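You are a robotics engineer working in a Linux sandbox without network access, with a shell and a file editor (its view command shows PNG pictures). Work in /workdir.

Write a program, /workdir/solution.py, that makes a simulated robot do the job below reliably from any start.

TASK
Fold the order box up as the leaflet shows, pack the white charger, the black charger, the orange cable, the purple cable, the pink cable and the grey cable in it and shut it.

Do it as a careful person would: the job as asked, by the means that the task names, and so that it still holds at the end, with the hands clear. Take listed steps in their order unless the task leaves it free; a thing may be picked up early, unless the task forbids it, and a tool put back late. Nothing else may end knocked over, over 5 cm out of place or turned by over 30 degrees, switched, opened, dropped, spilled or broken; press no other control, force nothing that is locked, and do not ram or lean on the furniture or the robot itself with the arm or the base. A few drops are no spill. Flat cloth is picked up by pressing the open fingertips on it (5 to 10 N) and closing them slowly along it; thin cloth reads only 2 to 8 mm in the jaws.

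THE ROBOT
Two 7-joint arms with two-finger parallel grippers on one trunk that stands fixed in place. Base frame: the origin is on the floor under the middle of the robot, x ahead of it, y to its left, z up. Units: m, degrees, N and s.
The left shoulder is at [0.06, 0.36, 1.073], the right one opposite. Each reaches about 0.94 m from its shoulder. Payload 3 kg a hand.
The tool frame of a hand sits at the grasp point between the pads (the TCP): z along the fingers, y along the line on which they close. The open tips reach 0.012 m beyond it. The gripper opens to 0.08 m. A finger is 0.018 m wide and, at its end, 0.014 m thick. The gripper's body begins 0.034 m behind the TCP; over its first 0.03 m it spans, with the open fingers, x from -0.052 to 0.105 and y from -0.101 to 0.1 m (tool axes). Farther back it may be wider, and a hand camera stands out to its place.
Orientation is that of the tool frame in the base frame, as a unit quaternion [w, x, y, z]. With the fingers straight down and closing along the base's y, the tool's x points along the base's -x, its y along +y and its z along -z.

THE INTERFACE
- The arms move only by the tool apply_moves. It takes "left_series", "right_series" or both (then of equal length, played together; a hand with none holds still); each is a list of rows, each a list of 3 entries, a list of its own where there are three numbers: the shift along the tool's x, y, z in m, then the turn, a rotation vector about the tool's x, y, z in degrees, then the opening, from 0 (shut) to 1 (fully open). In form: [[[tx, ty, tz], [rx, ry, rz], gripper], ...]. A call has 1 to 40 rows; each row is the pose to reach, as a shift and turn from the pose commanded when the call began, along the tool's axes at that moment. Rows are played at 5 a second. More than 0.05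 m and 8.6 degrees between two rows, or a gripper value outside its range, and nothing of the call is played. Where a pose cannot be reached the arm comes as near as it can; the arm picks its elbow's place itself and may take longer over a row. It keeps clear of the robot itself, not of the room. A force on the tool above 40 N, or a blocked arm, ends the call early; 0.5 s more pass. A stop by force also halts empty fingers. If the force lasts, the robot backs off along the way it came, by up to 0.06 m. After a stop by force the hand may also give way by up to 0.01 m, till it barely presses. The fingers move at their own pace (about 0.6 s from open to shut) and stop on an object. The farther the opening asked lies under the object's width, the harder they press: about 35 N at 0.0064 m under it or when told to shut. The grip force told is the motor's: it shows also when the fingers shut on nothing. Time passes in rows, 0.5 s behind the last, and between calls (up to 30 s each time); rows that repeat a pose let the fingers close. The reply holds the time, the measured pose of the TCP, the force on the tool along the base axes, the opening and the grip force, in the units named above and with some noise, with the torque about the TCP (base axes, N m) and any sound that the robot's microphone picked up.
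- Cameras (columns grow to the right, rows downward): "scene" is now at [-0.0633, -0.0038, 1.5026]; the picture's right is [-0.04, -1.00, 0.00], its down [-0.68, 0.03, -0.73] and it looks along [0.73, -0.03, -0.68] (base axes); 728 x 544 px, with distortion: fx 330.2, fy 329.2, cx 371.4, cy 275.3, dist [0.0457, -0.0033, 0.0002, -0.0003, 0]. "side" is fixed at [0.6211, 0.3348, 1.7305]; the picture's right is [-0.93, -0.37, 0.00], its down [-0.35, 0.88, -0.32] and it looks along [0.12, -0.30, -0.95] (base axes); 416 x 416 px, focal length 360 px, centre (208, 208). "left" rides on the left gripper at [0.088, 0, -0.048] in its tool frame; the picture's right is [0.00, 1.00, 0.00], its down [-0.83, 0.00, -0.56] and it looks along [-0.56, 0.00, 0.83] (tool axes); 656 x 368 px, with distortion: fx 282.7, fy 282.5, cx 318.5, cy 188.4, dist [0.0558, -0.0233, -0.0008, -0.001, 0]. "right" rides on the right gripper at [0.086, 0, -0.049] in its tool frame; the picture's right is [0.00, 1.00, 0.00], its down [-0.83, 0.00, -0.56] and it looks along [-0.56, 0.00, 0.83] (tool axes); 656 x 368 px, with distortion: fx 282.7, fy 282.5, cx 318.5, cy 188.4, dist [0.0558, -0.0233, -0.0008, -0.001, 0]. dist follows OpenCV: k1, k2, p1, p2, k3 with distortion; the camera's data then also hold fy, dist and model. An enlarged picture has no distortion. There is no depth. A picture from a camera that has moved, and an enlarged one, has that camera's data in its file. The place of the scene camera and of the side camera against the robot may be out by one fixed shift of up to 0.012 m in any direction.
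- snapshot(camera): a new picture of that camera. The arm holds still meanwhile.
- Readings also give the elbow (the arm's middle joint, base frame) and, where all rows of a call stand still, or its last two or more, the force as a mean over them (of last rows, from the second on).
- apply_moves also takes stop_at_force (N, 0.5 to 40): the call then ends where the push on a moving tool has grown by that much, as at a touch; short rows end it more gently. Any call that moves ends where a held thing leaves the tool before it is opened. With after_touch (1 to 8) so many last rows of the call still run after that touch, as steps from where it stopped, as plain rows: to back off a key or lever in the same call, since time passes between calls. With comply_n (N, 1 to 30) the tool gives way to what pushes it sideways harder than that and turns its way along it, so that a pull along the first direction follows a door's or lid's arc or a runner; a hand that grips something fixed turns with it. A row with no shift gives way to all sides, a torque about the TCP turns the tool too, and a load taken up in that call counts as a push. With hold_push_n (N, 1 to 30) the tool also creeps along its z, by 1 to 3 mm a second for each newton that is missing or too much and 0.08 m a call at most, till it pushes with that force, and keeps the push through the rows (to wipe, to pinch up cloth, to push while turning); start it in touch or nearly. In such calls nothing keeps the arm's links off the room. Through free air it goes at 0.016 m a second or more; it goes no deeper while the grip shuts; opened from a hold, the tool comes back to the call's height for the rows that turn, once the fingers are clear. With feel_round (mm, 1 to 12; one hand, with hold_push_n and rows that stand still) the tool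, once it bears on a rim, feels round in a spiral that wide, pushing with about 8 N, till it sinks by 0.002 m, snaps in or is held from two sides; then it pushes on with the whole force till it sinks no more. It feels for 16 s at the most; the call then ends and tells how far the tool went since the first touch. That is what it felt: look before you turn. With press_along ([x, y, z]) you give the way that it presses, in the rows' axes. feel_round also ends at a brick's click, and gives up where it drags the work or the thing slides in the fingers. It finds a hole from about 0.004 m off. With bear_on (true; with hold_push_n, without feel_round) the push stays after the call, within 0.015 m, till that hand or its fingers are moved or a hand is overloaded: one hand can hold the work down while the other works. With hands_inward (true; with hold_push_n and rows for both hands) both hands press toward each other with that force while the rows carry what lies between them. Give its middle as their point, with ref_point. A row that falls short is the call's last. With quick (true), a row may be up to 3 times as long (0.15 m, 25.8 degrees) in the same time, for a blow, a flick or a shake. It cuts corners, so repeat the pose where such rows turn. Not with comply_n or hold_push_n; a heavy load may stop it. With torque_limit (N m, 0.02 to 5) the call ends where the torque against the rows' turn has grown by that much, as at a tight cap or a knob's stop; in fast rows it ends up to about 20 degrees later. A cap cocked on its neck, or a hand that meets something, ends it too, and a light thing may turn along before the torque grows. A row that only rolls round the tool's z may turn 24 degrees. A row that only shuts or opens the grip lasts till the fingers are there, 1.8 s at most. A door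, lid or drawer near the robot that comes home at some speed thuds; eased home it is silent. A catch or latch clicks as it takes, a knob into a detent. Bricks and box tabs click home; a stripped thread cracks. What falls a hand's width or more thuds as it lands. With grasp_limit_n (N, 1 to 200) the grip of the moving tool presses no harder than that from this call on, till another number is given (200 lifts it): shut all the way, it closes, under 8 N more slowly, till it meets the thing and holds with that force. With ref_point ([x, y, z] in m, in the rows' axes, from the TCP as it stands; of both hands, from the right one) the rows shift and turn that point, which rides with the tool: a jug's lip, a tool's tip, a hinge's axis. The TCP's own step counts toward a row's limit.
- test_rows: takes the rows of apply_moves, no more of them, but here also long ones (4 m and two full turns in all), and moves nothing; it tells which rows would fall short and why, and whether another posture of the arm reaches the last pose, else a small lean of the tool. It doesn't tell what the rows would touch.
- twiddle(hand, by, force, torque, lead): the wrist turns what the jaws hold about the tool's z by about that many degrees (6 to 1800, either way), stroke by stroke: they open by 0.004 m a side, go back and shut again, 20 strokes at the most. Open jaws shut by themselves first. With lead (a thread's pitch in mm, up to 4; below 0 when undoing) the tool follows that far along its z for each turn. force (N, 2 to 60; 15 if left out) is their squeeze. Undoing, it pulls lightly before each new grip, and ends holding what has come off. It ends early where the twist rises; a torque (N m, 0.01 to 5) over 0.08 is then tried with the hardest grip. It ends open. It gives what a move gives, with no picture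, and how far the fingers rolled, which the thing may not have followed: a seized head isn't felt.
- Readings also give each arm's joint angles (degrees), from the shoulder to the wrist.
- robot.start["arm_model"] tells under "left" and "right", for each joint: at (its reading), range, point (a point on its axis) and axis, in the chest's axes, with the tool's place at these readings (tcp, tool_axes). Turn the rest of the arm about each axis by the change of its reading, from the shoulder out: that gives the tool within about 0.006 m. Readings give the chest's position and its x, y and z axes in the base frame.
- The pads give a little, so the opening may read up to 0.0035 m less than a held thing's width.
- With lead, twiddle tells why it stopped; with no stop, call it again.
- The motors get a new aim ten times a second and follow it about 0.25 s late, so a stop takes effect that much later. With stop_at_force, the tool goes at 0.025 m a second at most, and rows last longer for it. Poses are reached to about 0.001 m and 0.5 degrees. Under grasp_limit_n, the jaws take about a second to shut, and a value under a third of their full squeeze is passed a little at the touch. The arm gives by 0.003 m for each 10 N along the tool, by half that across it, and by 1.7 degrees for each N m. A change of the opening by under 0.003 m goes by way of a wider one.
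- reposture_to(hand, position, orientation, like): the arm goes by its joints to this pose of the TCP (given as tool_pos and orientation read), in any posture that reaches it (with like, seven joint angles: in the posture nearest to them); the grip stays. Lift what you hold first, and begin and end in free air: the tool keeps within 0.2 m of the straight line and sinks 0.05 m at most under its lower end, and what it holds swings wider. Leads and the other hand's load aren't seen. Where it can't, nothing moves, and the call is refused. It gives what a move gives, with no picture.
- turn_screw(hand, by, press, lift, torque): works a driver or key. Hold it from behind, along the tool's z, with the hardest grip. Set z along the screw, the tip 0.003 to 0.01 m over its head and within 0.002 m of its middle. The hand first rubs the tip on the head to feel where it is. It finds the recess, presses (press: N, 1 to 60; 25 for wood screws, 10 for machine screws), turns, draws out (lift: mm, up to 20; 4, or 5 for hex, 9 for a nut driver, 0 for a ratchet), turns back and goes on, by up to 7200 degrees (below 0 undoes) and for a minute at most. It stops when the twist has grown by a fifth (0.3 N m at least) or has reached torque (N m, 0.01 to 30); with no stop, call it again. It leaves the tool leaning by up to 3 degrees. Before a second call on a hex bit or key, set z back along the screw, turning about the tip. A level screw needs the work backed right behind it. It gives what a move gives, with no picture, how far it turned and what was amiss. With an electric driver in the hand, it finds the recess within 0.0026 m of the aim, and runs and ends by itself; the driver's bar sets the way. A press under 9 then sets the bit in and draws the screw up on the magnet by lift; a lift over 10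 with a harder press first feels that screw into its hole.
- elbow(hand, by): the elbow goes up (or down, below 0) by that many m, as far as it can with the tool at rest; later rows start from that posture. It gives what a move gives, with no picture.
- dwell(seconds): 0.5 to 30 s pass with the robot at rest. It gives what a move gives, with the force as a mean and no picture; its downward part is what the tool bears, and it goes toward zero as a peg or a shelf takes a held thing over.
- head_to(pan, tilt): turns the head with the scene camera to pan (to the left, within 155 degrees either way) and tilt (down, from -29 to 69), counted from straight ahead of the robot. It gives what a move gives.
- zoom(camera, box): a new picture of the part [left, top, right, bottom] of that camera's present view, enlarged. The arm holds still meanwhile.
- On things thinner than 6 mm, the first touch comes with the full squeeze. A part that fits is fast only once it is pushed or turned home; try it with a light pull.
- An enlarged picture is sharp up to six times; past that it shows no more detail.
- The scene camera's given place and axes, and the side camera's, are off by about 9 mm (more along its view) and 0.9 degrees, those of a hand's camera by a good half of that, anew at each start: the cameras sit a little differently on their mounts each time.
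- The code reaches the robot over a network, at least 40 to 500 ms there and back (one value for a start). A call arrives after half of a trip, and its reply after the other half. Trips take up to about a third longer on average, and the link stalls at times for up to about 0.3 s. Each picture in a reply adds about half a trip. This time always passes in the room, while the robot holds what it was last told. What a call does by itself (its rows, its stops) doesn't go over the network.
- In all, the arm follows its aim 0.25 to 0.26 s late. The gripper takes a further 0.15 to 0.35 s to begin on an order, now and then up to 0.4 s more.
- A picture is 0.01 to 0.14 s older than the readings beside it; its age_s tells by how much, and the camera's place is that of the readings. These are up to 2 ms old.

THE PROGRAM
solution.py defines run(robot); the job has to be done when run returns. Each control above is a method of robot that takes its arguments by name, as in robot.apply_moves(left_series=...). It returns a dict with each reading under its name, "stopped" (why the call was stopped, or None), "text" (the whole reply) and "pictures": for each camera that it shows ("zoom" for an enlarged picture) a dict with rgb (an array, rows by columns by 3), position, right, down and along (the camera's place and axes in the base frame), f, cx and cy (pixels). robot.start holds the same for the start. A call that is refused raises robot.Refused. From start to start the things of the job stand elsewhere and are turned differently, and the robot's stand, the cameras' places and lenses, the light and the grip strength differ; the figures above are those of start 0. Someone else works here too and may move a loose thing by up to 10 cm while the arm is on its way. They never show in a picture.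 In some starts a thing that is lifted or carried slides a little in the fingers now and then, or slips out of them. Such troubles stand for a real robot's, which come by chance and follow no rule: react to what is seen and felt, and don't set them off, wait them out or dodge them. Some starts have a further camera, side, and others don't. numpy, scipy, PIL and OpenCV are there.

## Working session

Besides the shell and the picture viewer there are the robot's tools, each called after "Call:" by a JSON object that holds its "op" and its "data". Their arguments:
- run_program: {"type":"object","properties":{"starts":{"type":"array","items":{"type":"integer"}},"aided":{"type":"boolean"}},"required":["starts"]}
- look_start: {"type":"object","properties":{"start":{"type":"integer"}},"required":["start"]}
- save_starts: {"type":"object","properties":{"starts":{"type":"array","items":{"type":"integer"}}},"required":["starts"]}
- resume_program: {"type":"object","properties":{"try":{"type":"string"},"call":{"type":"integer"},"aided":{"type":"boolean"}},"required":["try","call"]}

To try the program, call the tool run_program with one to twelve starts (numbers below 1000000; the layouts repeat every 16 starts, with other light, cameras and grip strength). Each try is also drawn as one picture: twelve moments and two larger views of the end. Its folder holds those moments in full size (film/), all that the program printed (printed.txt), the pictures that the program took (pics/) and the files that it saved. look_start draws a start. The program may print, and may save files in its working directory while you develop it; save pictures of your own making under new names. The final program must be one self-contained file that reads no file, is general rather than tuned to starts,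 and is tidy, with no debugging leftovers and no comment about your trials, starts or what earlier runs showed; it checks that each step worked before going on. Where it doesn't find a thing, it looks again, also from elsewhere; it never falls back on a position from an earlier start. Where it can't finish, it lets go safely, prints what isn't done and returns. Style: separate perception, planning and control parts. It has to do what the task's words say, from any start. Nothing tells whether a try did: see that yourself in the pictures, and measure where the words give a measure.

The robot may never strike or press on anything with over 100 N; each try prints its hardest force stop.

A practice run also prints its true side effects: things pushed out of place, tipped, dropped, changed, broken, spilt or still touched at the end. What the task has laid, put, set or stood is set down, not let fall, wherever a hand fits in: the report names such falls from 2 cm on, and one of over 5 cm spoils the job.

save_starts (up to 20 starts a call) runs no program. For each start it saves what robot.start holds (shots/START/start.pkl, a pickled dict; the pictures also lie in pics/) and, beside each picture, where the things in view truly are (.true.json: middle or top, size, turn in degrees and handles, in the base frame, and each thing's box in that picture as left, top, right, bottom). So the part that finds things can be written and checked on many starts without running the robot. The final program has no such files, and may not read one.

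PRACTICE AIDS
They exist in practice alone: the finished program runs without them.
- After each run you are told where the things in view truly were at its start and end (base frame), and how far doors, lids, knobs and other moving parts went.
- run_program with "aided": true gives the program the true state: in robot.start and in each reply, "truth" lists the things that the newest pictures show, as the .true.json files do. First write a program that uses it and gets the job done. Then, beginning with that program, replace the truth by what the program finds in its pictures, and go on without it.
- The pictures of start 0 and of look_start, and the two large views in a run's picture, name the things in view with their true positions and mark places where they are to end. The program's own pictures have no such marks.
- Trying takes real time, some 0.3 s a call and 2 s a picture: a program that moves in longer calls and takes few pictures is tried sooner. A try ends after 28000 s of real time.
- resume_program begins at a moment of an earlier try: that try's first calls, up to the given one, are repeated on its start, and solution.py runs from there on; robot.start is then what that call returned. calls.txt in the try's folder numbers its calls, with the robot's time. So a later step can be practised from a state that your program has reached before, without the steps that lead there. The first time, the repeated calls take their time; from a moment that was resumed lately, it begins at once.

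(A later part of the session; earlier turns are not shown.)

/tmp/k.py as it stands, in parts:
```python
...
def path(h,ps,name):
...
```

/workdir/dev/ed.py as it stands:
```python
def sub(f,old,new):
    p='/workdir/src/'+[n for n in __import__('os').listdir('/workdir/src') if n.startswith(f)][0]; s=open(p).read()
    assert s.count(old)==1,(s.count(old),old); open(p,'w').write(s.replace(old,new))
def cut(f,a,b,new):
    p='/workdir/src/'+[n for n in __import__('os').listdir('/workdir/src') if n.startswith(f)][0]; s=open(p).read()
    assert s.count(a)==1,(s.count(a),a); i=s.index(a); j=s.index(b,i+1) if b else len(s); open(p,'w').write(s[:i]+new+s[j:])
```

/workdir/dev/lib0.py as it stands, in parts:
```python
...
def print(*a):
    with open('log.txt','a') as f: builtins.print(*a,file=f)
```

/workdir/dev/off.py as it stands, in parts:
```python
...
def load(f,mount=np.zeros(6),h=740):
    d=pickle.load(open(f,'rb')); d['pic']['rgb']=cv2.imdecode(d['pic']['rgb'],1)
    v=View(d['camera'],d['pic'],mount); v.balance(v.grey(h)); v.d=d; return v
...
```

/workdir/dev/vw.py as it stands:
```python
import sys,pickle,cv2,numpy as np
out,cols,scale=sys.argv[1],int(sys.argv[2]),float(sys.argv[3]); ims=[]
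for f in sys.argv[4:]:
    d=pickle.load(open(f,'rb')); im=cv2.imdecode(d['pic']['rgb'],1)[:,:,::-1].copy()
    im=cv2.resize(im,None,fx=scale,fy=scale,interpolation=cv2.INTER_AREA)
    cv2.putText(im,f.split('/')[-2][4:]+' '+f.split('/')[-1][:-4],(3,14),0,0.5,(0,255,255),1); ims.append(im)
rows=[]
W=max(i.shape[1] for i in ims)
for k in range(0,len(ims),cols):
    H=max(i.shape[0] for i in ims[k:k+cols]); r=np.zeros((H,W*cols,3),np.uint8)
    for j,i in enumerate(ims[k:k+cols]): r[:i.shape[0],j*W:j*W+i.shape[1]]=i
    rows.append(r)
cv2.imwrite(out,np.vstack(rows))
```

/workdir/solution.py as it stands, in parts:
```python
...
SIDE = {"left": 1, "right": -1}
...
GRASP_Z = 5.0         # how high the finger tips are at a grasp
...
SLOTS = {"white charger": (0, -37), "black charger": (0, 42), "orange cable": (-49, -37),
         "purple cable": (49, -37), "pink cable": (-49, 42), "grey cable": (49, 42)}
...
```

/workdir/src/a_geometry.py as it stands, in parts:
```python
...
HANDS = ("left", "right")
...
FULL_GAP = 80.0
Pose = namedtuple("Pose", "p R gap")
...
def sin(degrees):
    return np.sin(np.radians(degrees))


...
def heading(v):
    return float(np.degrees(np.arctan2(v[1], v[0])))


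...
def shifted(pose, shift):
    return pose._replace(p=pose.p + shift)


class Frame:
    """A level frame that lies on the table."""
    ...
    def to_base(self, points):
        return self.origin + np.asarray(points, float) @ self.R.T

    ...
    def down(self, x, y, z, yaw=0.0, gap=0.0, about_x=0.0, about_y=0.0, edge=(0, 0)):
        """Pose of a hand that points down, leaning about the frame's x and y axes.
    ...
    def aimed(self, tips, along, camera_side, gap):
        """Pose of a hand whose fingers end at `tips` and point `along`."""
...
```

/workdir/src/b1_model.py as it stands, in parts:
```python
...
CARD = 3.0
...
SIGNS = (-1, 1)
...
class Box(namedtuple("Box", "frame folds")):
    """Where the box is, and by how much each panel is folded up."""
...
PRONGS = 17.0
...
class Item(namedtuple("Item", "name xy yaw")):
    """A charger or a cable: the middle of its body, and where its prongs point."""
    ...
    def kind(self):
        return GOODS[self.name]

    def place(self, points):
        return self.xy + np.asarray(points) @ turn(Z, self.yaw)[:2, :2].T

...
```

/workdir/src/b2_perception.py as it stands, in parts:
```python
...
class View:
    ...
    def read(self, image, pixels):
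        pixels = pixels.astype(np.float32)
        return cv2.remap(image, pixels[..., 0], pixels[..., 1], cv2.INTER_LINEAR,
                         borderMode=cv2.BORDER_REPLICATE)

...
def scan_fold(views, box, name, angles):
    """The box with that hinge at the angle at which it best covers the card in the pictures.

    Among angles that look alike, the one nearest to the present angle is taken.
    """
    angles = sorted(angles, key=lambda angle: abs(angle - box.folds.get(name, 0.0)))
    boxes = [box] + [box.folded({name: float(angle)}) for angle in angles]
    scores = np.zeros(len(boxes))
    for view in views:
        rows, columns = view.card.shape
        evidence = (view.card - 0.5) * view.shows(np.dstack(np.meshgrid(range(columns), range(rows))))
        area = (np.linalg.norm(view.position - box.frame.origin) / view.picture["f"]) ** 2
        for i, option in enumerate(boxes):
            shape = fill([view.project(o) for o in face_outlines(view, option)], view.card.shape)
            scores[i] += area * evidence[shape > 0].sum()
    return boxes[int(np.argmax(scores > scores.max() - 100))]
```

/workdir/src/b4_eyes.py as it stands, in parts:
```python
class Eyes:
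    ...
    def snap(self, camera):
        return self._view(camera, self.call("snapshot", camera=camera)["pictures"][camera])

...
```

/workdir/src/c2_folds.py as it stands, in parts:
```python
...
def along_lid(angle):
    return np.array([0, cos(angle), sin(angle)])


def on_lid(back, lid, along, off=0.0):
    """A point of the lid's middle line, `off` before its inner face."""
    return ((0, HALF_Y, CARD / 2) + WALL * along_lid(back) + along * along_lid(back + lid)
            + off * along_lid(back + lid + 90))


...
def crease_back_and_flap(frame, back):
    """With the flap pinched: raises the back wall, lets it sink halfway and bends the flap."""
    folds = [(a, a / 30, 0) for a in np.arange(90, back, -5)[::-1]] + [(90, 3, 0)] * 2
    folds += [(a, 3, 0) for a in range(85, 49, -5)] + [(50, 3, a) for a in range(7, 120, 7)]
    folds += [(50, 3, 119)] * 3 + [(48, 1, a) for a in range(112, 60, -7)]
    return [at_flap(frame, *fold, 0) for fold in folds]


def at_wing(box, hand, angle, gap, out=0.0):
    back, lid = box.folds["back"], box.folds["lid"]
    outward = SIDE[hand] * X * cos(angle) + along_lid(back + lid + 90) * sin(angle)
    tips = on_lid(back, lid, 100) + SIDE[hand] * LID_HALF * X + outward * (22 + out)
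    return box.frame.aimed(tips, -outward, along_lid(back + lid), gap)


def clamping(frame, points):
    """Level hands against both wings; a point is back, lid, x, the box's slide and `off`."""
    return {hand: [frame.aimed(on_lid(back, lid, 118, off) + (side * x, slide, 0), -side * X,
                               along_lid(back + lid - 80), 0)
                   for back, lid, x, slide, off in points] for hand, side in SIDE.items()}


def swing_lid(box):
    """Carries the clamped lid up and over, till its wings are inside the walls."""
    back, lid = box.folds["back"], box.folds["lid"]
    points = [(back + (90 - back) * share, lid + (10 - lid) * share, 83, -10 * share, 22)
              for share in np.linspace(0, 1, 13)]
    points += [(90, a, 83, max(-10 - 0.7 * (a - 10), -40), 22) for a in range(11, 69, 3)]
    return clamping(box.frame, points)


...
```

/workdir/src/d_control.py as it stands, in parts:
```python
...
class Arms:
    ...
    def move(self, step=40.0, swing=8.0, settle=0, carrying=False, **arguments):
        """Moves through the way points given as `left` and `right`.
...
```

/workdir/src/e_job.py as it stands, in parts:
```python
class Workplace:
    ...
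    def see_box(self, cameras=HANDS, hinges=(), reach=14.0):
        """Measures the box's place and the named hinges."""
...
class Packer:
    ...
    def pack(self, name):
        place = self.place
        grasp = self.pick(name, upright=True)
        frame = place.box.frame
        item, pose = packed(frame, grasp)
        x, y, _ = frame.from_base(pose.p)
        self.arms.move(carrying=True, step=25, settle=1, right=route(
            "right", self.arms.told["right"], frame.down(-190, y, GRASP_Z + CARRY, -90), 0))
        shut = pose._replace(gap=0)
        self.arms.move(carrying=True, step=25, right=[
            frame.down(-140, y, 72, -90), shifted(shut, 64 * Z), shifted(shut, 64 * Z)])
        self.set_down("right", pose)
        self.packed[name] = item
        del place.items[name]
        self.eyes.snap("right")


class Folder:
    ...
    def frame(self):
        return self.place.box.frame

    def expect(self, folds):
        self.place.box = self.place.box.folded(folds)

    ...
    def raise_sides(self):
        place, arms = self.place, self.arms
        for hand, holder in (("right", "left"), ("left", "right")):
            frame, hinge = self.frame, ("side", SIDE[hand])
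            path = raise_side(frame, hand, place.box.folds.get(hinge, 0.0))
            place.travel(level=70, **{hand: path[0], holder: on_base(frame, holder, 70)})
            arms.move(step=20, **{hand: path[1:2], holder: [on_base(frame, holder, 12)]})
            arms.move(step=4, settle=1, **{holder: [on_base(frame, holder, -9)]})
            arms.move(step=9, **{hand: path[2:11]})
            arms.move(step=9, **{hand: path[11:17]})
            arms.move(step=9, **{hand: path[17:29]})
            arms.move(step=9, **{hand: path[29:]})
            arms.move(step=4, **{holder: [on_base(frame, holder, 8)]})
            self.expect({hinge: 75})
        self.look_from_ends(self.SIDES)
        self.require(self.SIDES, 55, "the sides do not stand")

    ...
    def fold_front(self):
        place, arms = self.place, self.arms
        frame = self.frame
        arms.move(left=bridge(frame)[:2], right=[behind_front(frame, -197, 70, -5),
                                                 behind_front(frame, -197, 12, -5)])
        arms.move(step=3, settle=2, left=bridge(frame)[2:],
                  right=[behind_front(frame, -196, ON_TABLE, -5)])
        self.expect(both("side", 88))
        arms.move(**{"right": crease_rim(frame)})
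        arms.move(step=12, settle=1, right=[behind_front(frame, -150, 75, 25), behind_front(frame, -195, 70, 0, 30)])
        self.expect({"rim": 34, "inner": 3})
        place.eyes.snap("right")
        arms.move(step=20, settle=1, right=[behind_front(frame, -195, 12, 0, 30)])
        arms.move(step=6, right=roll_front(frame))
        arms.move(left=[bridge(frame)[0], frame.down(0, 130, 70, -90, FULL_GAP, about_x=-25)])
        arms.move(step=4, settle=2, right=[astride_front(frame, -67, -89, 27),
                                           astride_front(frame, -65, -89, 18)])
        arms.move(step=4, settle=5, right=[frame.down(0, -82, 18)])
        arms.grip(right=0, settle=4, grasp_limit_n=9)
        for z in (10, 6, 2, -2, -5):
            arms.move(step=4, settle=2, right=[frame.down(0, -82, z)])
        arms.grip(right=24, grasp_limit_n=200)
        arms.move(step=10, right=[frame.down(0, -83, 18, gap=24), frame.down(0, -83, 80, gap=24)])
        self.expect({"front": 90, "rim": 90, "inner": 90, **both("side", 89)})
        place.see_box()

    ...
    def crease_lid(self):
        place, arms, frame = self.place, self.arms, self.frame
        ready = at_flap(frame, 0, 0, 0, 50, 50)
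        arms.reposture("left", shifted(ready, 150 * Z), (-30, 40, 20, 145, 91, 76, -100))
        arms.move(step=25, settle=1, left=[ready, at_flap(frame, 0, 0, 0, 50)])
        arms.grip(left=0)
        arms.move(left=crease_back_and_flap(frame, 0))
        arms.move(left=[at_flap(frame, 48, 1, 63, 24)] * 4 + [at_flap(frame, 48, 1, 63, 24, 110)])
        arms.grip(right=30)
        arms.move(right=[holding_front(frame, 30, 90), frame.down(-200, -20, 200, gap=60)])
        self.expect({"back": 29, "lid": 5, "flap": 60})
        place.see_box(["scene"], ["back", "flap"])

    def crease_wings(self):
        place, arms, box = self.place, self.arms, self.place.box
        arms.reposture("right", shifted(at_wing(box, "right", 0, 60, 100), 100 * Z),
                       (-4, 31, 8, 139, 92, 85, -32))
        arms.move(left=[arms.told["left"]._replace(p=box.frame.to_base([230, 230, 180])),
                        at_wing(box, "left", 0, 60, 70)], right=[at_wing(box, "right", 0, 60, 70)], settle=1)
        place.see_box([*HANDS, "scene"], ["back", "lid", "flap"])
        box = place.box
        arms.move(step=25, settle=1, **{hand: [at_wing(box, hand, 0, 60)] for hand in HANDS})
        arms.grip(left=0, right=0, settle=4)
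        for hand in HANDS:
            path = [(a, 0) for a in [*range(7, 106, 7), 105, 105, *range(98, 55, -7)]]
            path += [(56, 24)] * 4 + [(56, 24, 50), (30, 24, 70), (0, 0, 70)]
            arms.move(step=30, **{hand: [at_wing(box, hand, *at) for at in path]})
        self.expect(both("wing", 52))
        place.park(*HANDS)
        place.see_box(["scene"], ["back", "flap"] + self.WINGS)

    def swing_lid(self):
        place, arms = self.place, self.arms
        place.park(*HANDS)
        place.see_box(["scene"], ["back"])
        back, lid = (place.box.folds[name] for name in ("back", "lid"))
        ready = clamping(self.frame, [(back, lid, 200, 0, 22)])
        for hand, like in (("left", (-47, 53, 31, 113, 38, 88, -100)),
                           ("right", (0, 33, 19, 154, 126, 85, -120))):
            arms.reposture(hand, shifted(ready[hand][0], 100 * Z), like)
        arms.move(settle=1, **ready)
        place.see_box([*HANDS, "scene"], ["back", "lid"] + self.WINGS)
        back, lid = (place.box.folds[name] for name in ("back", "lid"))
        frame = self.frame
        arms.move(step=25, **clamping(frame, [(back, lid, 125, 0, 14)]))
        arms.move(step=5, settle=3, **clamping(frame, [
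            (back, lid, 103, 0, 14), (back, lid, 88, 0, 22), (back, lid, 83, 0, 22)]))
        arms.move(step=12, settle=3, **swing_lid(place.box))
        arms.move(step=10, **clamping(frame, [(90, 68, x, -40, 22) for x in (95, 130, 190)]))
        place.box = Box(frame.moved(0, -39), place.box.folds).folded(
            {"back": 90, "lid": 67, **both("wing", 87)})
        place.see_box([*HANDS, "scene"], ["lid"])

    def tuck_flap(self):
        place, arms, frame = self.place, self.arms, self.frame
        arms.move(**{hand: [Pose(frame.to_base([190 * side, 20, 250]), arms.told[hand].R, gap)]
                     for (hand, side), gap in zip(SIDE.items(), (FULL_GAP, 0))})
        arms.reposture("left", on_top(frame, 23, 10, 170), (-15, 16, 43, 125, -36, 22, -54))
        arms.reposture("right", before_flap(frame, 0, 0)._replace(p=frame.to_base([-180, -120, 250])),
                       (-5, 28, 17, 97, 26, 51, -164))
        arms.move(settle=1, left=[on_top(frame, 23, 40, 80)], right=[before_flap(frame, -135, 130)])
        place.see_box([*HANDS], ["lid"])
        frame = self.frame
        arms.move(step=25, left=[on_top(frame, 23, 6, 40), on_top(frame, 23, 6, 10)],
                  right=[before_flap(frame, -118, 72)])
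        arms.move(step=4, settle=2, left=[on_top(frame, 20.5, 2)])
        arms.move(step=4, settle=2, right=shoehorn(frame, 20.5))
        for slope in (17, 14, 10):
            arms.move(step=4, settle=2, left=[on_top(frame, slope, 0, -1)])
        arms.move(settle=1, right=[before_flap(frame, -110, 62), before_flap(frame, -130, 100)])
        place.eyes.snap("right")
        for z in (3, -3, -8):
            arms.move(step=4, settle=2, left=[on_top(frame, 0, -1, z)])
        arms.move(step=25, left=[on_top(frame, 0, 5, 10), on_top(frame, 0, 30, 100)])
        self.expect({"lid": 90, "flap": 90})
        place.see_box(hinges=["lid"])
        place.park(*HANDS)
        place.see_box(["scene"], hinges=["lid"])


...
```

```bash
cd /workdir && cat > /tmp/e.py <<'E'
exec(open('/workdir/dev/ed.py').read())
sub('c2','on_lid(back, lid, 100) + SIDE','on_lid(back, lid, 118) + SIDE')
sub('c2','[(90, 3, 0)] * 2','[(92, 4, 0)] * 6')
sub('e_','''            arms.move(step=9, **{hand: path[2:11]})
            arms.move(step=9, **{hand: path[11:17]})
            arms.move(step=9, **{hand: path[17:29]})
            arms.move(step=9, **{hand: path[29:]})
''','''            arms.move(step=9, **{hand: path[2:11]})
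            arms.move(step=9, **{hand: path[11:]})
''')
sub('e_','self.expect({hinge: 75})','self.expect({hinge: 76, **{("ear", SIDE[hand], sy): -6 for sy in SIGNS}})')
sub('e_','''{"back": 29, "lid": 5, "flap": 60})
        place.see_box(["scene"], ["back", "flap"])''','''{"back": 27, "lid": 4, "flap": 59})
        place.see_box(["scene"], ["back"])''')
sub('e_','[*HANDS, "scene"], ["back", "lid", "flap"]','[*HANDS, "scene"], ["back"]')
sub('e_','["back", "flap"] + self.WINGS','["back"] + self.WINGS')
sub('e_','"rim": 34, "inner": 3','"rim": 30, "inner": 3')
sub('e_','"rim": 90, "inner": 90','"rim": 80, "inner": 100')
sub('e_','"left", 0, 60, 70)], right=[at_wing(box, "right", 0, 60, 70)]','"left", 0, 60, 60)], right=[at_wing(box, "right", 0, 60, 60)]')
sub('e_','(30, 24, 70), (0, 0, 70)]','(30, 24, 60), (0, 0, 60)]')
sub('b2','scores.max() - 100','scores.max() - 300')
E
python3 /tmp/e.py; dev/mk from=053_start2:123
```

```text
(no output)
```

Call:
{"op": "resume_program", "data": {"try": "053_start2", "call": 123, "aided": true}}

```text
start 2: the program ran to its end; ended at 555 s after 109 calls; force stops 0; side effects: grey cable was let fall 2 cm into its place; picture: runs/054_start2/film.png
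truly, at the start (base frame, m): order box middle [0.726, 0.013, 0.741], turned 8.0 degrees; white charger middle [0.91, -0.201, 0.752], turned -64.0 degrees; order box inside top [0.725, 0.014, 0.743], turned 8.0 degrees; black charger middle [0.62, -0.296, 0.752], turned -2.0 degrees; orange cable middle [0.661, -0.453, 0.749], turned -118.0 degrees; purple cable middle [0.867, -0.306, 0.749], turned -79.0 degrees; pink cable middle [0.776, -0.293, 0.749], turned 168.0 degrees; grey cable middle [0.639, -0.378, 0.749], turned 163.0 degrees; order box left back ear middle [0.595, 0.106, 0.741], turned to 0.0 degrees (shut 90.0, open 0.0); order box left side middle [0.61, -0.004, 0.741], turned to 0.0 degrees (shut 90.0, open 0.0); order box left lid wing middle [0.589, 0.217, 0.741], turned to 0.0 degrees (shut 90.0, open 0.0); order box left front ear middle [0.626, -0.115, 0.741], turned to -0.0 degrees (shut 90.0, open 0.0); order box back wall middle [0.71, 0.123, 0.741], turned to -0.0 degrees (shut 90.0, open 0.0); order box lid middle [0.695, 0.229, 0.741], turned to 0.0 degrees (shut 90.0, open 0.0); order box inner wall middle [0.75, -0.154, 0.741], turned to -0.0 degrees (shut 90.0, open 0.0); order box front wall middle [0.742, -0.098, 0.741], turned to -0.0 degrees (shut 90.0, open 0.0)
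truly, at the end (base frame, m): order box middle [0.672, 0.035, 0.741], turned 71.0 degrees; white charger middle [0.71, 0.026, 0.755], turned -19.0 degrees; order box inside top [0.67, 0.035, 0.743], turned 71.0 degrees; black charger middle [0.633, 0.052, 0.755], turned -17.0 degrees; orange cable middle [0.693, -0.025, 0.752], turned 161.0 degrees; purple cable middle [0.724, 0.071, 0.752], turned -18.0 degrees; pink cable middle [0.613, 0.003, 0.752], turned 160.0 degrees; grey cable middle [0.648, 0.096, 0.752], turned 161.0 degrees; order box right lid wing middle [0.7, 0.118, 0.808], turned to 86.8 degrees (shut 90.0, open 0.0); order box left lid wing middle [0.642, -0.048, 0.808], turned to 86.8 degrees (shut 90.0, open 0.0); order box right side middle [0.702, 0.121, 0.767], turned to 88.6 degrees (shut 90.0, open 0.0); order box left side middle [0.641, -0.052, 0.767], turned to 88.6 degrees (shut 90.0, open 0.0); order box right front ear middle [0.771, 0.066, 0.767], turned to 89.6 degrees (shut 90.0, open 0.0); order box left front ear middle [0.73, -0.052, 0.767], turned to 89.6 degrees (shut 90.0, open 0.0); order box right back ear middle [0.614, 0.122, 0.767], turned to 90.0 degrees (shut 90.0, open 0.0); order box lid middle [0.661, 0.038, 0.824], turned to 65.9 degrees (shut 90.0, open 0.0)
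truly, parts that move: order box left back ear turns from 90 (shut) to 0 (open) degrees: 0 at the start, -17.1 to 133.8 on the way, 90.2 at the end; order box left side turns from 90 (shut) to 0 (open) degrees: 0 at the start, -0.1 to 142.9 on the way, 88.6 at the end; order box left lid wing turns from 90 (shut) to 0 (open) degrees: 0 at the start, -0.6 to 99 on the way, 86.8 at the end; order box left front ear turns from 90 (shut) to 0 (open) degrees: -0 at the start, -17.1 to 130.7 on the way, 89.6 at the end; order box back wall turns from 90 (shut) to 0 (open) degrees: -0 at the start, -0.5 to 28.1 on the way, 26.5 at the end; order box lid turns from 90 (shut) to 0 (open) degrees: 0 at the start, 0 to 66.2 on the way, 65.9 at the end; order box inner wall turns from 90 (shut) to 0 (open) degrees: -0 at the start, -0 to 109 on the way, 100.8 at the end; order box front wall turns from 90 (shut) to 0 (open) degrees: -0 at the start, -0.1 to 90.5 on the way, 89.6 at the end
CRASH a pose is out of reach
```

```bash
cd /workdir && sed -i 's#s/the force on the tool //#s/the force on the tool //; s/ (LS|RS|LFE|RFE|LBE|RBE|FW)=(88|89|90|91)//g; s/ WT=(7[89]|8[012]) IW=(98|99|10[012])//#' dev/lg; dev/lg 2
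```

```text
== crease the back wall and the flap @123
124 t299 crease_lid:1580 B638,44,70 | l:107,359,152 J-40,13,14,166,78,87,-88
125 t301 crease_lid:1581 B638,44,70 | l:65,331,2 g50.4
126 t303 crease_lid:1582 B638,44,70 | l:66,331,2 g2.4
127 t312 crease_lid:1583 B639,44,70 FL=48 | l:67,214,199 g2.4
128 t316 crease_lid:1583 B638,44,70 FL=63 | l:67,219,188 g2.4
129 t319 crease_lid:1584 B638,44,70 tilt1 | l:156,198,247 g23.7
130 t320 crease_lid:1585 B639,44,70 | r:-43,-83,35 g30.1
131 t323 crease_lid:1586 B639,44,70 WT=78 LID=4 FL=58 | r:-202,-17,214 g60.2
 FIT s q0.83 [639. 44. 740.1] 70.2 err [-0. -0.] 0.2 
 FIT s q0.86 [639.4 44. 740.1] 70.3 err [0.1 -0.4] 0.3 BW:27/-0
== crease the lid's wings @132
133 t327 crease_wings:1592 B639,44,70 BW=27 LID=4 FL=58 | r:-222,231,185 g60.2 J-25,4,45,170,129,83,-56
134 t331 crease_wings:1594 B639,44,70 BW=27 LID=4 FL=58 | l:181,233,84 g59.5 r:-181,230,86 g60.2
 FIT l+r+s q0.77 [639.4 44. 740.1] 70.2 err [0.2 -0.4] 0.2 
 FIT l+r+s q0.78 [639.3 44.1 740.1] 70.2 err [0.2 -0.3] 0.2 BW:27/27
138 t333 crease_wings:1598 B639,44,70 BW=27 LID=4 FL=58 | l:119,233,86 g59.5 r:-123,230,86 g60.2
139 t336 crease_wings:1599 B639,44,70 BW=28 LID=3 FL=58 | l:119,233,86 g2.9 r:-123,230,86 g2.5
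140 t344 crease_wings:1603 B639,44,70 BW=28 LID=3 RW=51 FL=58 | l:178,234,86 g0
141 t353 crease_wings:1603 B637,47,71 BW=27 LID=4 LW=50 RW=50 FL=58 | r:-181,232,84 g0
142 t355 park:1288 B637,47,71 BW=27 LID=4 LW=50 RW=50 FL=58 | l:222,225,253 g0
143 t357 park:1290 B637,47,71 BW=27 LID=4 LW=50 RW=50 FL=58 | l:442,477,313 g0 J-16,-33,-27,150,-16,61,-30
144 t360 park:1288 B637,47,71 BW=27 LID=4 LW=50 RW=50 FL=58 | r:-221,231,249 g0
145 t364 park:1290 B637,47,71 | r:-730,73,312 g0 J-15,-33,-27,150,-16,61,-30
146 t367 park:1291 B637,47,71 | l:442,477,312 r:-731,73,312
 FIT s q0.87 [638.3 47.8 740.1] 70.6 err [1.2 -1. ] -0.4 
 FIT s q0.86 [637.8 47.7 740.1] 70.7 err [0.9 -0.5] -0.3 BW:27/27 LW:52/50 RW:50/50
== pack the white charger @147
148 t371 pick:1398 B637,47,71 LW=50 | r:-265,-95,164
 ITEMS whi:0.84[-0. 2.]-1
150 t375 pick:1406 B637,47,71 BW=27 | r:-300,-169,50 g44.7
151 t377 pick:1407 B637,47,71 BW=27 | r:-298,-169,17 g44.7
152 t379 pick:1409 B637,47,71 BW=27 | r:-298,-169,17 g33.4
153 t380 pick:1410 B637,47,71 BW=27 | r:-298,-168,49 g33.4
154 t383 pack:1455 B637,47,71 BW=27 LW=50 | r:-189,-28,50 g33.4
155 t385 pack:1458 B637,47,71 | r:2,-29,84 g33.4
156 t390 set_down:1418 B637,47,71 | r:0,-29,20 g33.4
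157 t391 set_down:1419 B637,47,71 | r:0,-29,20 g39.5
158 t393 set_down:1421 B637,47,71 | r:1,-28,90 g39.5
== pack the black charger @159
160 t396 pick:1398 B637,47,71 BW=27 LW=50 | r:-349,-14,164
 ITEMS bla:0.84[0. -0.]0
162 t399 pick:1406 B637,47,71 BW=27 LW=50 | r:-332,-88,47 g55.3
163 t401 pick:1407 B637,47,71 BW=27 LW=50 | r:-333,-88,16 g55.3
164 t403 pick:1409 B637,47,71 BW=27 LW=50 | r:-333,-88,16 g33.4
165 t405 pick:1410 B637,47,71 BW=27 LW=50 | r:-333,-89,50 g33.4
166 t407 pack:1455 B637,47,71 BW=27 LW=50 | r:-187,51,49 g33.4
167 t410 pack:1458 B637,47,71 BW=27 | r:2,49,85 g33.4
168 t414 set_down:1418 B637,47,71 BW=27 | r:3,50,19 g33.4
169 t416 set_down:1419 B637,47,71 BW=27 | r:3,50,19 g39.7
170 t417 set_down:1421 B637,47,71 BW=27 | r:1,51,89 g39.7
== pack the orange cable @171
172 t422 pick:1398 B637,47,71 | r:-525,-143,161 g77.4
 ITEMS ora:0.79[1. 1.]0
174 t426 pick:1406 B637,47,71 | r:-464,-186,49 g48.7
175 t429 pick:1407 B637,47,71 | r:-463,-186,17 g48.7
176 t431 pick:1409 B637,47,71 | r:-463,-186,17 g26.3
177 t432 pick:1410 B637,47,71 | r:-463,-186,49 g26.3
178 t436 pack:1455 B637,47,71 BW=27 LW=50 | r:-191,-37,50 g26.3
179 t438 pack:1458 B637,47,71 | r:-47,-36,85 g26.3
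180 t442 set_down:1418 B637,47,71 | r:-48,-38,22 g26.3
 !! ["stopped in row 18 (right hand): changed by as much as was asked
181 t444 set_down:1419 B637,47,71 | r:-48,-38,22 g33.2
182 t446 set_down:1421 B637,47,71 | r:-42,-35,91 g33.2
== pack the purple cable @183
184 t449 pick:1398 B637,47,71 | r:-306,-218,162
 ITEMS pur:0.84[2. 0.]0
186 t453 pick:1406 B637,47,71 | r:-340,-286,50 g49.2
187 t455 pick:1407 B637,47,71 | r:-340,-287,17 g49.2
188 t457 pick:1409 B637,47,71 | r:-340,-287,16 g26.6
189 t458 pick:1410 B637,47,71 | r:-340,-287,48 g26.6
190 t462 pack:1455 B637,47,71 BW=27 LW=50 | r:-188,-36,51 g26.6
191 t465 pack:1458 B637,47,71 | r:46,-39,84 g26.6
192 t468 set_down:1418 B637,47,71 | r:49,-38,42 g26.6
 !! ["stopped in row 14 (right hand): changed by as much as was asked
193 t470 set_down:1419 B637,47,71 | r:49,-37,42 g33.4
194 t471 set_down:1421 B637,47,71 | r:43,-38,109 g33.4
== pack the pink cable @195
196 t475 pick:1398 B637,47,71 LW=50 | r:-283,-169,164
 ITEMS pin:0.77[2. 1.]1
198 t477 pick:1406 B637,47,71 | r:-275,-245,50 g49.2
199 t480 pick:1407 B637,47,71 | r:-276,-244,18 g49.2
200 t482 pick:1409 B637,47,71 | r:-276,-244,18 g26.4
201 t483 pick:1410 B637,47,71 | r:-276,-242,49 g26.4
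202 t486 pack:1455 B637,47,71 BW=27 LW=50 | r:-189,42,49 g26.4
203 t489 pack:1458 B637,47,71 BW=27 | r:-45,42,82 g26.4
204 t493 set_down:1418 B637,47,71 BW=27 | r:-48,44,22 g26.4
 !! ["stopped in row 18 (right hand): changed by as much as was asked
205 t494 set_down:1419 B637,47,71 BW=27 | r:-48,44,22 g33.3
206 t496 set_down:1421 B637,47,71 BW=27 | r:-44,44,92 g33.3
== pack the grey cable @207
208 t500 pick:1398 B637,47,71 LW=50 | r:-404,-63,161
 ITEMS gre:0.86[1. 0.]0
210 t502 pick:1406 B637,47,71 | r:-402,-143,49 g48.9
211 t504 pick:1407 B637,47,71 | r:-401,-142,18 g48.9
212 t506 pick:1409 B637,47,71 | r:-401,-142,18 g26.4
213 t507 pick:1410 B637,47,71 | r:-400,-141,49 g26.4
214 t511 pack:1455 B637,47,71 BW=27 LW=50 | r:-190,42,48 g26.4
215 t514 pack:1458 B637,47,71 BW=27 | r:48,41,84 g26.4
216 t517 set_down:1418 B637,47,71 BW=27 | r:49,42,42 g26.4
 !! ["stopped in row 13 (right hand): changed by as much as was asked
217 t519 set_down:1419 B637,47,71 BW=27 | r:49,42,42 g33.6
218 t520 set_down:1421 B637,47,71 BW=27 | r:43,39,111 g33.6
== swing the lid over @219
220 t526 park:1291 B637,47,71 | l:442,478,314 r:-730,72,317
 FIT s q0.79 [637.2 47. 740.1] 70.6 err [0.1 -0.2] -0.4 
 FIT s q0.84 [638.1 47.2 740.1] 70.6 err [0.5 -1. ] -0.4 BW:27/27
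222 t530 swing_lid:1616 B637,47,71 BW=27 LID=4 LW=50 RW=50 FL=58 | l:214,218,204 J-55,36,38,120,44,96,-104
223 t534 swing_lid:1616 B637,47,71 BW=27 LID=4 LW=50 RW=50 FL=58 | r:-210,222,203 J31,-1,-9,169,131,82,-130
224 t536 swing_lid:1617 B637,47,71 BW=27 LID=4 LW=50 RW=50 FL=58 | l:215,218,103 g0.1 r:-212,222,104 g0.2
 FIT l+r+s q0.68 [638.1 47.1 740.1] 70.6 err [0.5 -1. ] -0.4 
 FIT l+r+s q0.73 [635.5 47. 740.1] 70.6 err [-0.5 1.4] -0.4 BW:30/27 LID:1/4 LW:52/50 RW:49/50
228 t539 swing_lid:1621 B637,47,71 BW=27 LID=4 LW=50 RW=50 FL=58 | l:137,224,99 g0.1 r:-137,227,99 g0.2
229 t542 swing_lid:1622 B638,46,71 BW=26 LID=4 LW=96 RW=96 FL=58 | l:100,222,104 F9,1,1 g0.1 r:-98,224,104 F-9,0,0 g0.2
230 t551 swing_lid:1624 B672,33,71 LID=52 LW=97 RW=95 FL=58 | l:99,-23,105 F8,0,1 g0.1 r:-98,-23,105 F-6,0,-1 g0.2
231 t553 swing_lid:1624 B673,34,71 LID=66 LW=99 RW=99 FL=58 | l:98,-32,76 F8,-1,1 g0.1 r:-98,-33,76 F-8,0,0 g0.2
232 t555 swing_lid:1625 B672,35,71 LID=66 LW=87 RW=87 | l:148,-33,75 g0.1 r:-162,-32,76 g0.2
 !! ['left hand out of reach,approached as far as the arm can: row 8 (row 8: joint 2 at its end (1 is at the shoulder); short by 0.009 m and 0 degrees)']
CRASH move:1222 < swing_lid:1625 < attempt:1678 < dbg_attempt:1759 Stopped('a pose is out of reach')
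```

```bash
cd /workdir && python3 dev/vw.py /tmp/a.png 2 0.9 runs/054_start2/v{171,219}_right.pkl runs/054_start2/v{147,221}_scene.pkl; python3 - <<'E'
import pickle,glob
d=pickle.load(open(glob.glob('/workdir/shots/*/start.pkl')[0],'rb'))
for h in('left','right'):
    m=d['arm_model'][h]; print(h,[j['range'] for j in (m['joints'] if 'joints' in m else m)])
E
```

```text
Traceback (most recent call last):
  File "<stdin>", line 4, in <module>
TypeError: string indices must be integers, not 'str'
```

View /tmp/a.png

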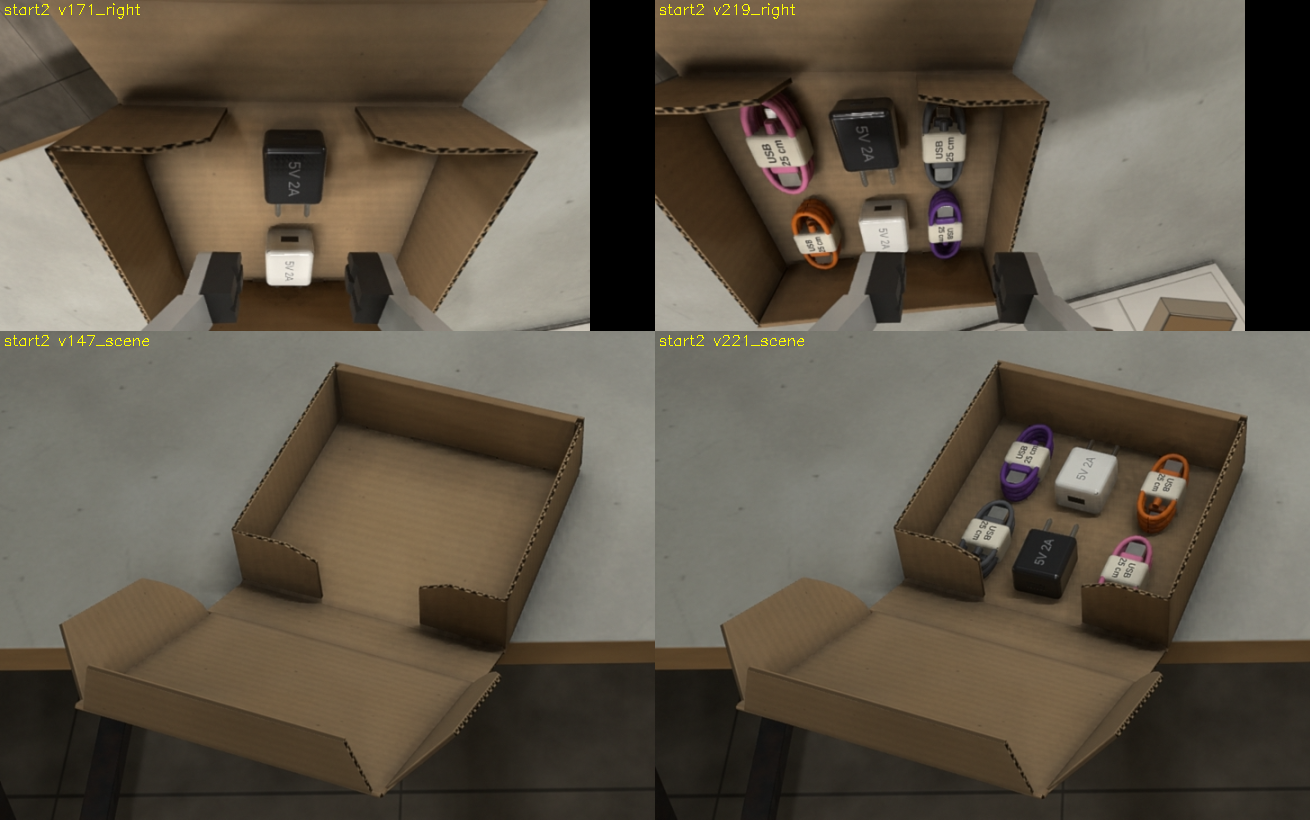

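```bash
cd /workdir && cat dev/kin.py; grep -h "^\[" runs/04[0-2]*/log.txt | head -8
```

```text
import numpy as np, pickle
from scipy.spatial.transform import Rotation as Ro
def rot(axis,deg):
    a=np.asarray(axis,float); a=a/np.linalg.norm(a); t=np.radians(deg)
    K=np.array([[0,-a[2],a[1]],[a[2],0,-a[0]],[-a[1],a[0],0]])
    return np.eye(3)+np.sin(t)*K+(1-np.cos(t))*K@K
class Arm:
    def __init__(s,start,hand):
        m=start['arm_model'][hand]
        s.at=np.array(m['at']); s.rng=np.array(m['range']); c=np.array(start['chest position'])
        s.pt=np.array(m['point'])+c; s.ax=np.array(m['axis']); s.tcp=np.array(m['tcp'])+c; s.R=np.array(m['tool_axes']).T
    def fk(s,q):
        R=np.eye(3);t=np.zeros(3);P=[];A=[]
        for i in range(7):
            p=R@s.pt[i]+t;a=R@s.ax[i];P.append(p);A.append(a)
            Q=rot(a,q[i]-s.at[i]);R=Q@R;t=Q@(t-p)+p
        return R@s.tcp+t,R@s.R,np.array(P),np.array(A)
    def ik(s,p,R,q0=None,it=80):
        q=np.array(s.at if q0 is None else q0,float)
        for k in range(it):
            pp,RR,P,A=s.fk(q)
            e=np.r_[p-pp,0.3*Ro.from_matrix(R@RR.T).as_rotvec()]
            if np.linalg.norm(e)<2e-4: break
            J=np.vstack([np.cross(A,pp-P).T,0.3*A.T])
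            mid=s.rng.mean(1);half=(s.rng[:,1]-s.rng[:,0])/2
            w=np.clip(1-(np.abs(q-mid)/half)**8,0.02,1)
            dq=w*((J).T@np.linalg.solve((J*w)@J.T+1e-4*np.eye(6),e))
            dq=np.degrees(dq); dq*=min(1,15/np.abs(dq).max())
            q=np.clip(q+dq,s.rng[:,0],s.rng[:,1])
        return q,np.linalg.norm(e)
if __name__=='__main__':
    np.set_printoptions(precision=3,suppress=True,linewidth=200)
    d=pickle.load(open('shots/0/start.pkl','rb'))
    R0=np.diag([-1.,1,-1])
    for h in('left','right'):
        a=Arm(d,h)
        for y in (0.45,0.3,0.15,0,-0.15,-0.3,-0.45):
            out=[]
            for z in (0.76,0.86,0.96):
                best=0
                for x in np.arange(0.4,1.0,0.01):
                    q,e=a.ik(np.array([x,y,z]),R0)
                    if e<1e-3: best=x
                out.append(round(best,2))
            print(h,y,out)
[16.3, 23.9, 8.8, 124.5, -38.2, 8.6, -49.2]
[17.0, 23.8, 8.1, 124.5, -38.5, 8.5, -48.8]
[-9.7, 70.0, 50.9, 65.7, -25.5, 48.2, -133.0]
[-14.8, 15.8, 42.8, 124.5, -35.7, 22.1, -54.3]
[-4.5, 27.8, 17.3, 97.3, 26.1, 50.8, -164.0]
```

```bash
cd /workdir && cat > dev/t8.py <<'E'
exec(open('/workdir/dev/off.py').read())
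import sys; sys.path.insert(0,'dev'); from kin import Arm
d=pickle.load(open('shots/0/start.pkl','rb')); A={h:Arm(d,h) for h in HANDS}
print(A['left'].rng.tolist())
def family(h,pose,n=60,seed=0):
    rs=np.random.RandomState(seed); a=A[h]; out=[]
    for k in range(n):
        q,e=a.ik(pose.p/1000,pose.R,rs.uniform(a.rng[:,0],a.rng[:,1]))
        if e<1e-3: out.append((np.minimum(q-a.rng[:,0],a.rng[:,1]-q).min(),q,a.fk(q)[2][3]))
    return sorted(out,key=lambda o:-o[0])
def follow(h,path,q):
    a=A[h]
    for pose in path:
        q,e=a.ik(pose.p/1000,pose.R,q); yield q.round(),round(e*1000),np.minimum(q-a.rng[:,0],a.rng[:,1]-q).min().round(),a.fk(q)[2][3].round(2)
if __name__=='__main__':
  f=Frame(638,46,740,70); b=Box(f,{'back':27,'lid':4})
  for h,q in(('left',(-55,36,38,120,44,96,-104)),('right',(31,-1,-9,169,131,82,-130))):
    P=clamping(f,[(27,4,200,0,22),(27,4,125,0,22)])[h]+swing_lid(b)[h][::4]+clamping(f,[(90,68,x,-40,22) for x in (95,130,190)])[h]
    for r in follow(h,P,q): print(h,*r)
E
python3 dev/t8.py
```

```text
[[-164.0, 164.0], [-99.0, 99.0], [-164.0, 164.0], [6.0, 174.0], [-164.0, 164.0], [-33.0, 179.0], [-209.0, 119.0]]
left [ -50.   51.   33.  114.   37.   90. -107.] 0 48.0 [0.28 0.55 1.22]
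left [ -48.   48.   36.  123.   42.   82. -110.] 0 51.0 [0.28 0.54 1.23]
left [ -46.   48.   39.  127.   46.   77. -112.] 0 47.0 [0.29 0.52 1.24]
left [-41.  44.  39. 121.  51.  82. -84.] 0 53.0 [0.29 0.5  1.25]
left [-34.  47.  37. 109.  53.  84. -55.] 0 52.0 [0.32 0.48 1.24]
left [-26.  55.  33.  94.  54.  86. -26.] 0 44.0 [0.35 0.45 1.2 ]
left [-23.  59.  32.  86.  54.  87. -14.] 0 40.0 [0.36 0.44 1.18]
left [-19.  65.  30.  77.  54.  89.   0.] 0 34.0 [0.37 0.42 1.14]
left [-15.  71.  28.  66.  54.  91.  15.] 0 28.0 [0.38 0.4  1.11]
left [-11.  78.  27.  54.  54.  93.  30.] 0 21.0 [0.39 0.39 1.06]
left [-8. 86. 26. 44. 55. 96. 43.] 0 13.0 [0.38 0.37 1.02]
left [-8. 87. 25. 40. 54. 97. 45.] 0 12.0 [0.38 0.37 1.01]
left [-14.  99.  53.  27.  26.  99.  53.] 4 0.0 [0.37 0.37 0.97]
left [-26.  98.  69.  39.   7.  96.  55.] 50 1.0 [0.37 0.43 1.  ]
right [  31.   26.   -9.  161.  132.   97. -142.] 0 13.0 [ 0.25 -0.26  1.32]
right [  35.   27.   -2.  153.  143.   91. -138.] 0 21.0 [ 0.24 -0.24  1.32]
right [  36.   29.    0.  148.  147.   87. -137.] 0 17.0 [ 0.24 -0.23  1.31]
right [  31.   22.   -0.  146.  140.   81. -108.] 0 24.0 [ 0.23 -0.26  1.33]
right [ 26.  22.  -2. 139. 133.  78. -80.] 0 31.0 [ 0.24 -0.28  1.33]
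right [ 21.  28.  -3. 130. 127.  77. -52.] 0 37.0 [ 0.27 -0.28  1.31]
right [ 20.  31.  -3. 126. 125.  77. -41.] 0 39.0 [ 0.28 -0.28  1.3 ]
right [ 17.  36.  -2. 121. 124.  78. -28.] 0 40.0 [ 0.3  -0.29  1.28]
right [ 16.  41.  -2. 115. 122.  78. -15.] 0 42.0 [ 0.32 -0.29  1.26]
right [ 14.  45.  -2. 110. 121.  78.  -3.] 0 43.0 [ 0.33 -0.29  1.24]
right [ 12.  49.  -1. 107. 120.  78.   9.] 0 44.0 [ 0.35 -0.3   1.22]
right [ 12.  49.  -1. 108. 119.  79.   8.] 0 45.0 [ 0.35 -0.3   1.22]
right [ 10.  47.  -3. 112. 117.  82.   7.] 0 47.0 [ 0.34 -0.32  1.23]
right [  6.  45.  -6. 117. 112.  87.   6.] 0 52.0 [ 0.34 -0.34  1.24]
```

```bash
cd /workdir && cat > /tmp/e.py <<'E'
exec(open('/workdir/dev/ed.py').read())
cut('c2','def clamping(','def swing_lid','''def clamping(frame, points):
    """Level hands against both wings; a point is back, lid, x, the box's slide and `off`."""
    along = {"left": (-1, -0.2, -0.12), "right": (1, 0, -0.08)}
    return {hand: [frame.aimed(on_lid(back, lid, 118, off) + (side * x + 1, slide, 0), along[hand],
                               along_lid(back + lid - 80), 0)
                   for back, lid, x, slide, off in points] for hand, side in SIDE.items()}


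''')
sub('c2','lid) * share, 83,','lid) * share, 84,')
sub('c2','(90, a, 83,','(90, a, 84,')
sub('e_','(back, lid, 83, 0, 22)','(back, lid, 84, 0, 22)')
sub('e_','for x in (95, 130, 190)]))','''for x in (95, 120)]))
        arms.move(settle=1, **{
            hand: [Pose(frame.to_base([200 * side, 0, 250]), arms.told[hand].R, gap)]
            for (hand, side), gap in zip(SIDE.items(), (FULL_GAP, 0))})''')
sub('e_','''        arms.move(**{hand: [Pose(frame.to_base([190 * side, 20, 250]), arms.told[hand].R, gap)]
                     for (hand, side), gap in zip(SIDE.items(), (FULL_GAP, 0))})
''','')
sub('e_','(-47, 53, 31, 113, 38, 88, -100)','(-50, 35, 35, 135, 48, 80, -100)')
cut('c1','SLOTS = ',None,'''SLOTS = {"white charger": (-45, -33), "black charger": (-45, 42), "orange cable": (47, -33),
         "purple cable": (47, 42), "pink cable": (3, -33), "grey cable": (3, 42)}


def packed(frame, grasp, aside=0.0):
    """Where the grasped item is to lie in the box, and the hand's pose for that.

    Beside a wall the hand leans, so that the root of the outer finger gets in.
    """
    x, y = SLOTS[grasp.item.name]
    lean = np.sign(x) * np.interp(abs(x) + grasp.width / 2, (50, 62), (0, 13))
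    yaw = frame.yaw - 90 + grasp.item.yaw - heading(-grasp.pose.R[:, 0])
    if grasp.item.kind.prongs:
        y -= PRONGS / 2 * sin(yaw - frame.yaw)
    pose = frame.down(x + aside, y, GRASP_Z + CARD + grasp.width / 2 * abs(sin(lean)), -90,
                      grasp.width + 5, about_y=-lean)
    return Item(grasp.item.name, frame.to_base([x + aside, y, 0])[:2], yaw), pose


''')
sub('e_','''            frame.down(-140, y, 72, -90), shifted(shut, 64 * Z), shifted(shut, 64 * Z)])''','''            frame.down(-140, y, 72, -90)] + [shifted(shut, -62 * shut.R[:, 2])] * 2)''')
sub('e_','''        self.eyes.snap("right")

''','''        self.arms.move(settle=1, right=[frame.down(0, -35, 130, -90, FULL_GAP)])
        place.see_box(["right"])

''')
E
python3 /tmp/e.py; python3 dev/t8.py | sed -n '2p;13,15p'; echo "JOINTS=True" > dev/j.py; dev/mk from=054_start2:147 x=j
```

```text
left [ -53.   42.   33.  124.   46.   78. -112.] 0 50.0 [0.25 0.54 1.26]
left [-14.  70.  26.  70.  59.  77.  36.] 0 29.0 [0.38 0.4  1.11]
left [-15.  72.  25.  66.  57.  80.  37.] 0 27.0 [0.38 0.41 1.1 ]
left [-17.  78.  23.  54.  54.  87.  41.] 0 21.0 [0.38 0.42 1.07]
```

Call:
{"op": "resume_program", "data": {"try": "054_start2", "call": 147, "aided": true}}

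```text
start 2: the program ran to its end; ended at 591 s after 111 calls; force stops 1, the hardest at 42 N; side effects: order box lid is still touched; picture: runs/055_start2/film.png
truly, at the start (base frame, m): order box middle [0.726, 0.013, 0.741], turned 8.0 degrees; white charger middle [0.91, -0.201, 0.752], turned -64.0 degrees; order box inside top [0.725, 0.014, 0.743], turned 8.0 degrees; black charger middle [0.62, -0.296, 0.752], turned -2.0 degrees; orange cable middle [0.661, -0.453, 0.749], turned -118.0 degrees; purple cable middle [0.867, -0.306, 0.749], turned -79.0 degrees; pink cable middle [0.776, -0.293, 0.749], turned 168.0 degrees; grey cable middle [0.639, -0.378, 0.749], turned 163.0 degrees; order box left back ear middle [0.595, 0.106, 0.741], turned to 0.0 degrees (shut 90.0, open 0.0); order box left side middle [0.61, -0.004, 0.741], turned to 0.0 degrees (shut 90.0, open 0.0); order box left lid wing middle [0.589, 0.217, 0.741], turned to 0.0 degrees (shut 90.0, open 0.0); order box left front ear middle [0.626, -0.115, 0.741], turned to -0.0 degrees (shut 90.0, open 0.0); order box back wall middle [0.71, 0.123, 0.741], turned to -0.0 degrees (shut 90.0, open 0.0); order box lid middle [0.695, 0.229, 0.741], turned to 0.0 degrees (shut 90.0, open 0.0); order box inner wall middle [0.75, -0.154, 0.741], turned to -0.0 degrees (shut 90.0, open 0.0); order box front wall middle [0.742, -0.098, 0.741], turned to -0.0 degrees (shut 90.0, open 0.0)
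truly, at the end (base frame, m): order box middle [0.677, 0.032, 0.741], turned 70.0 degrees; white charger middle [0.695, -0.022, 0.755], turned -21.0 degrees; order box inside top [0.675, 0.033, 0.743], turned 70.0 degrees; black charger middle [0.619, -0.007, 0.755], turned -21.0 degrees; orange cable middle [0.728, 0.062, 0.752], turned 160.0 degrees; purple cable middle [0.656, 0.093, 0.752], turned -20.0 degrees; pink cable middle [0.713, 0.021, 0.752], turned 159.0 degrees; grey cable middle [0.639, 0.045, 0.752], turned 160.0 degrees; order box back wall middle [0.595, 0.062, 0.767], turned to 89.5 degrees (shut 90.0, open 0.0); order box lid middle [0.669, 0.035, 0.813], turned to 75.5 degrees (shut 90.0, open 0.0); order box lid flap middle [0.747, 0.006, 0.813], turned to 93.2 degrees (shut 90.0, open 0.0); order box left back ear middle [0.577, 0.001, 0.767], turned to 90.2 degrees (shut 90.0, open 0.0); order box right back ear middle [0.621, 0.121, 0.767], turned to 90.1 degrees (shut 90.0, open 0.0); order box wall top middle [0.755, 0.003, 0.792], turned to 78.3 degrees (shut 90.0, open 0.0); order box front wall middle [0.758, 0.002, 0.767], turned to 89.5 degrees (shut 90.0, open 0.0); order box inner wall middle [0.751, 0.004, 0.768], turned to 100.7 degrees (shut 90.0, open 0.0)
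truly, parts that move: order box left back ear turns from 90 (shut) to 0 (open) degrees: 0 at the start, 0 to 90.2 on the way, 90.2 at the end; order box left side turns from 90 (shut) to 0 (open) degrees: 0 at the start, 0 to 88.8 on the way, 88.6 at the end; order box left lid wing turns from 90 (shut) to 0 (open) degrees: 0 at the start, -0.6 to 99.1 on the way, 87.1 at the end; order box left front ear turns from 90 (shut) to 0 (open) degrees: -0 at the start, -0 to 89.6 on the way, 89.6 at the end; order box back wall turns from 90 (shut) to 0 (open) degrees: -0 at the start, -0 to 90.5 on the way, 89.5 at the end; order box lid turns from 90 (shut) to 0 (open) degrees: 0 at the start, -0.6 to 75.5 on the way, 75.5 at the end; order box inner wall turns from 90 (shut) to 0 (open) degrees: -0 at the start, -0 to 101.2 on the way, 100.7 at the end; order box front wall turns from 90 (shut) to 0 (open) degrees: -0 at the start, -0 to 89.7 on the way, 89.5 at the end
CRASH stopped in row 1 (left hand): the force on the tool passed its limit at 42 N (th
```

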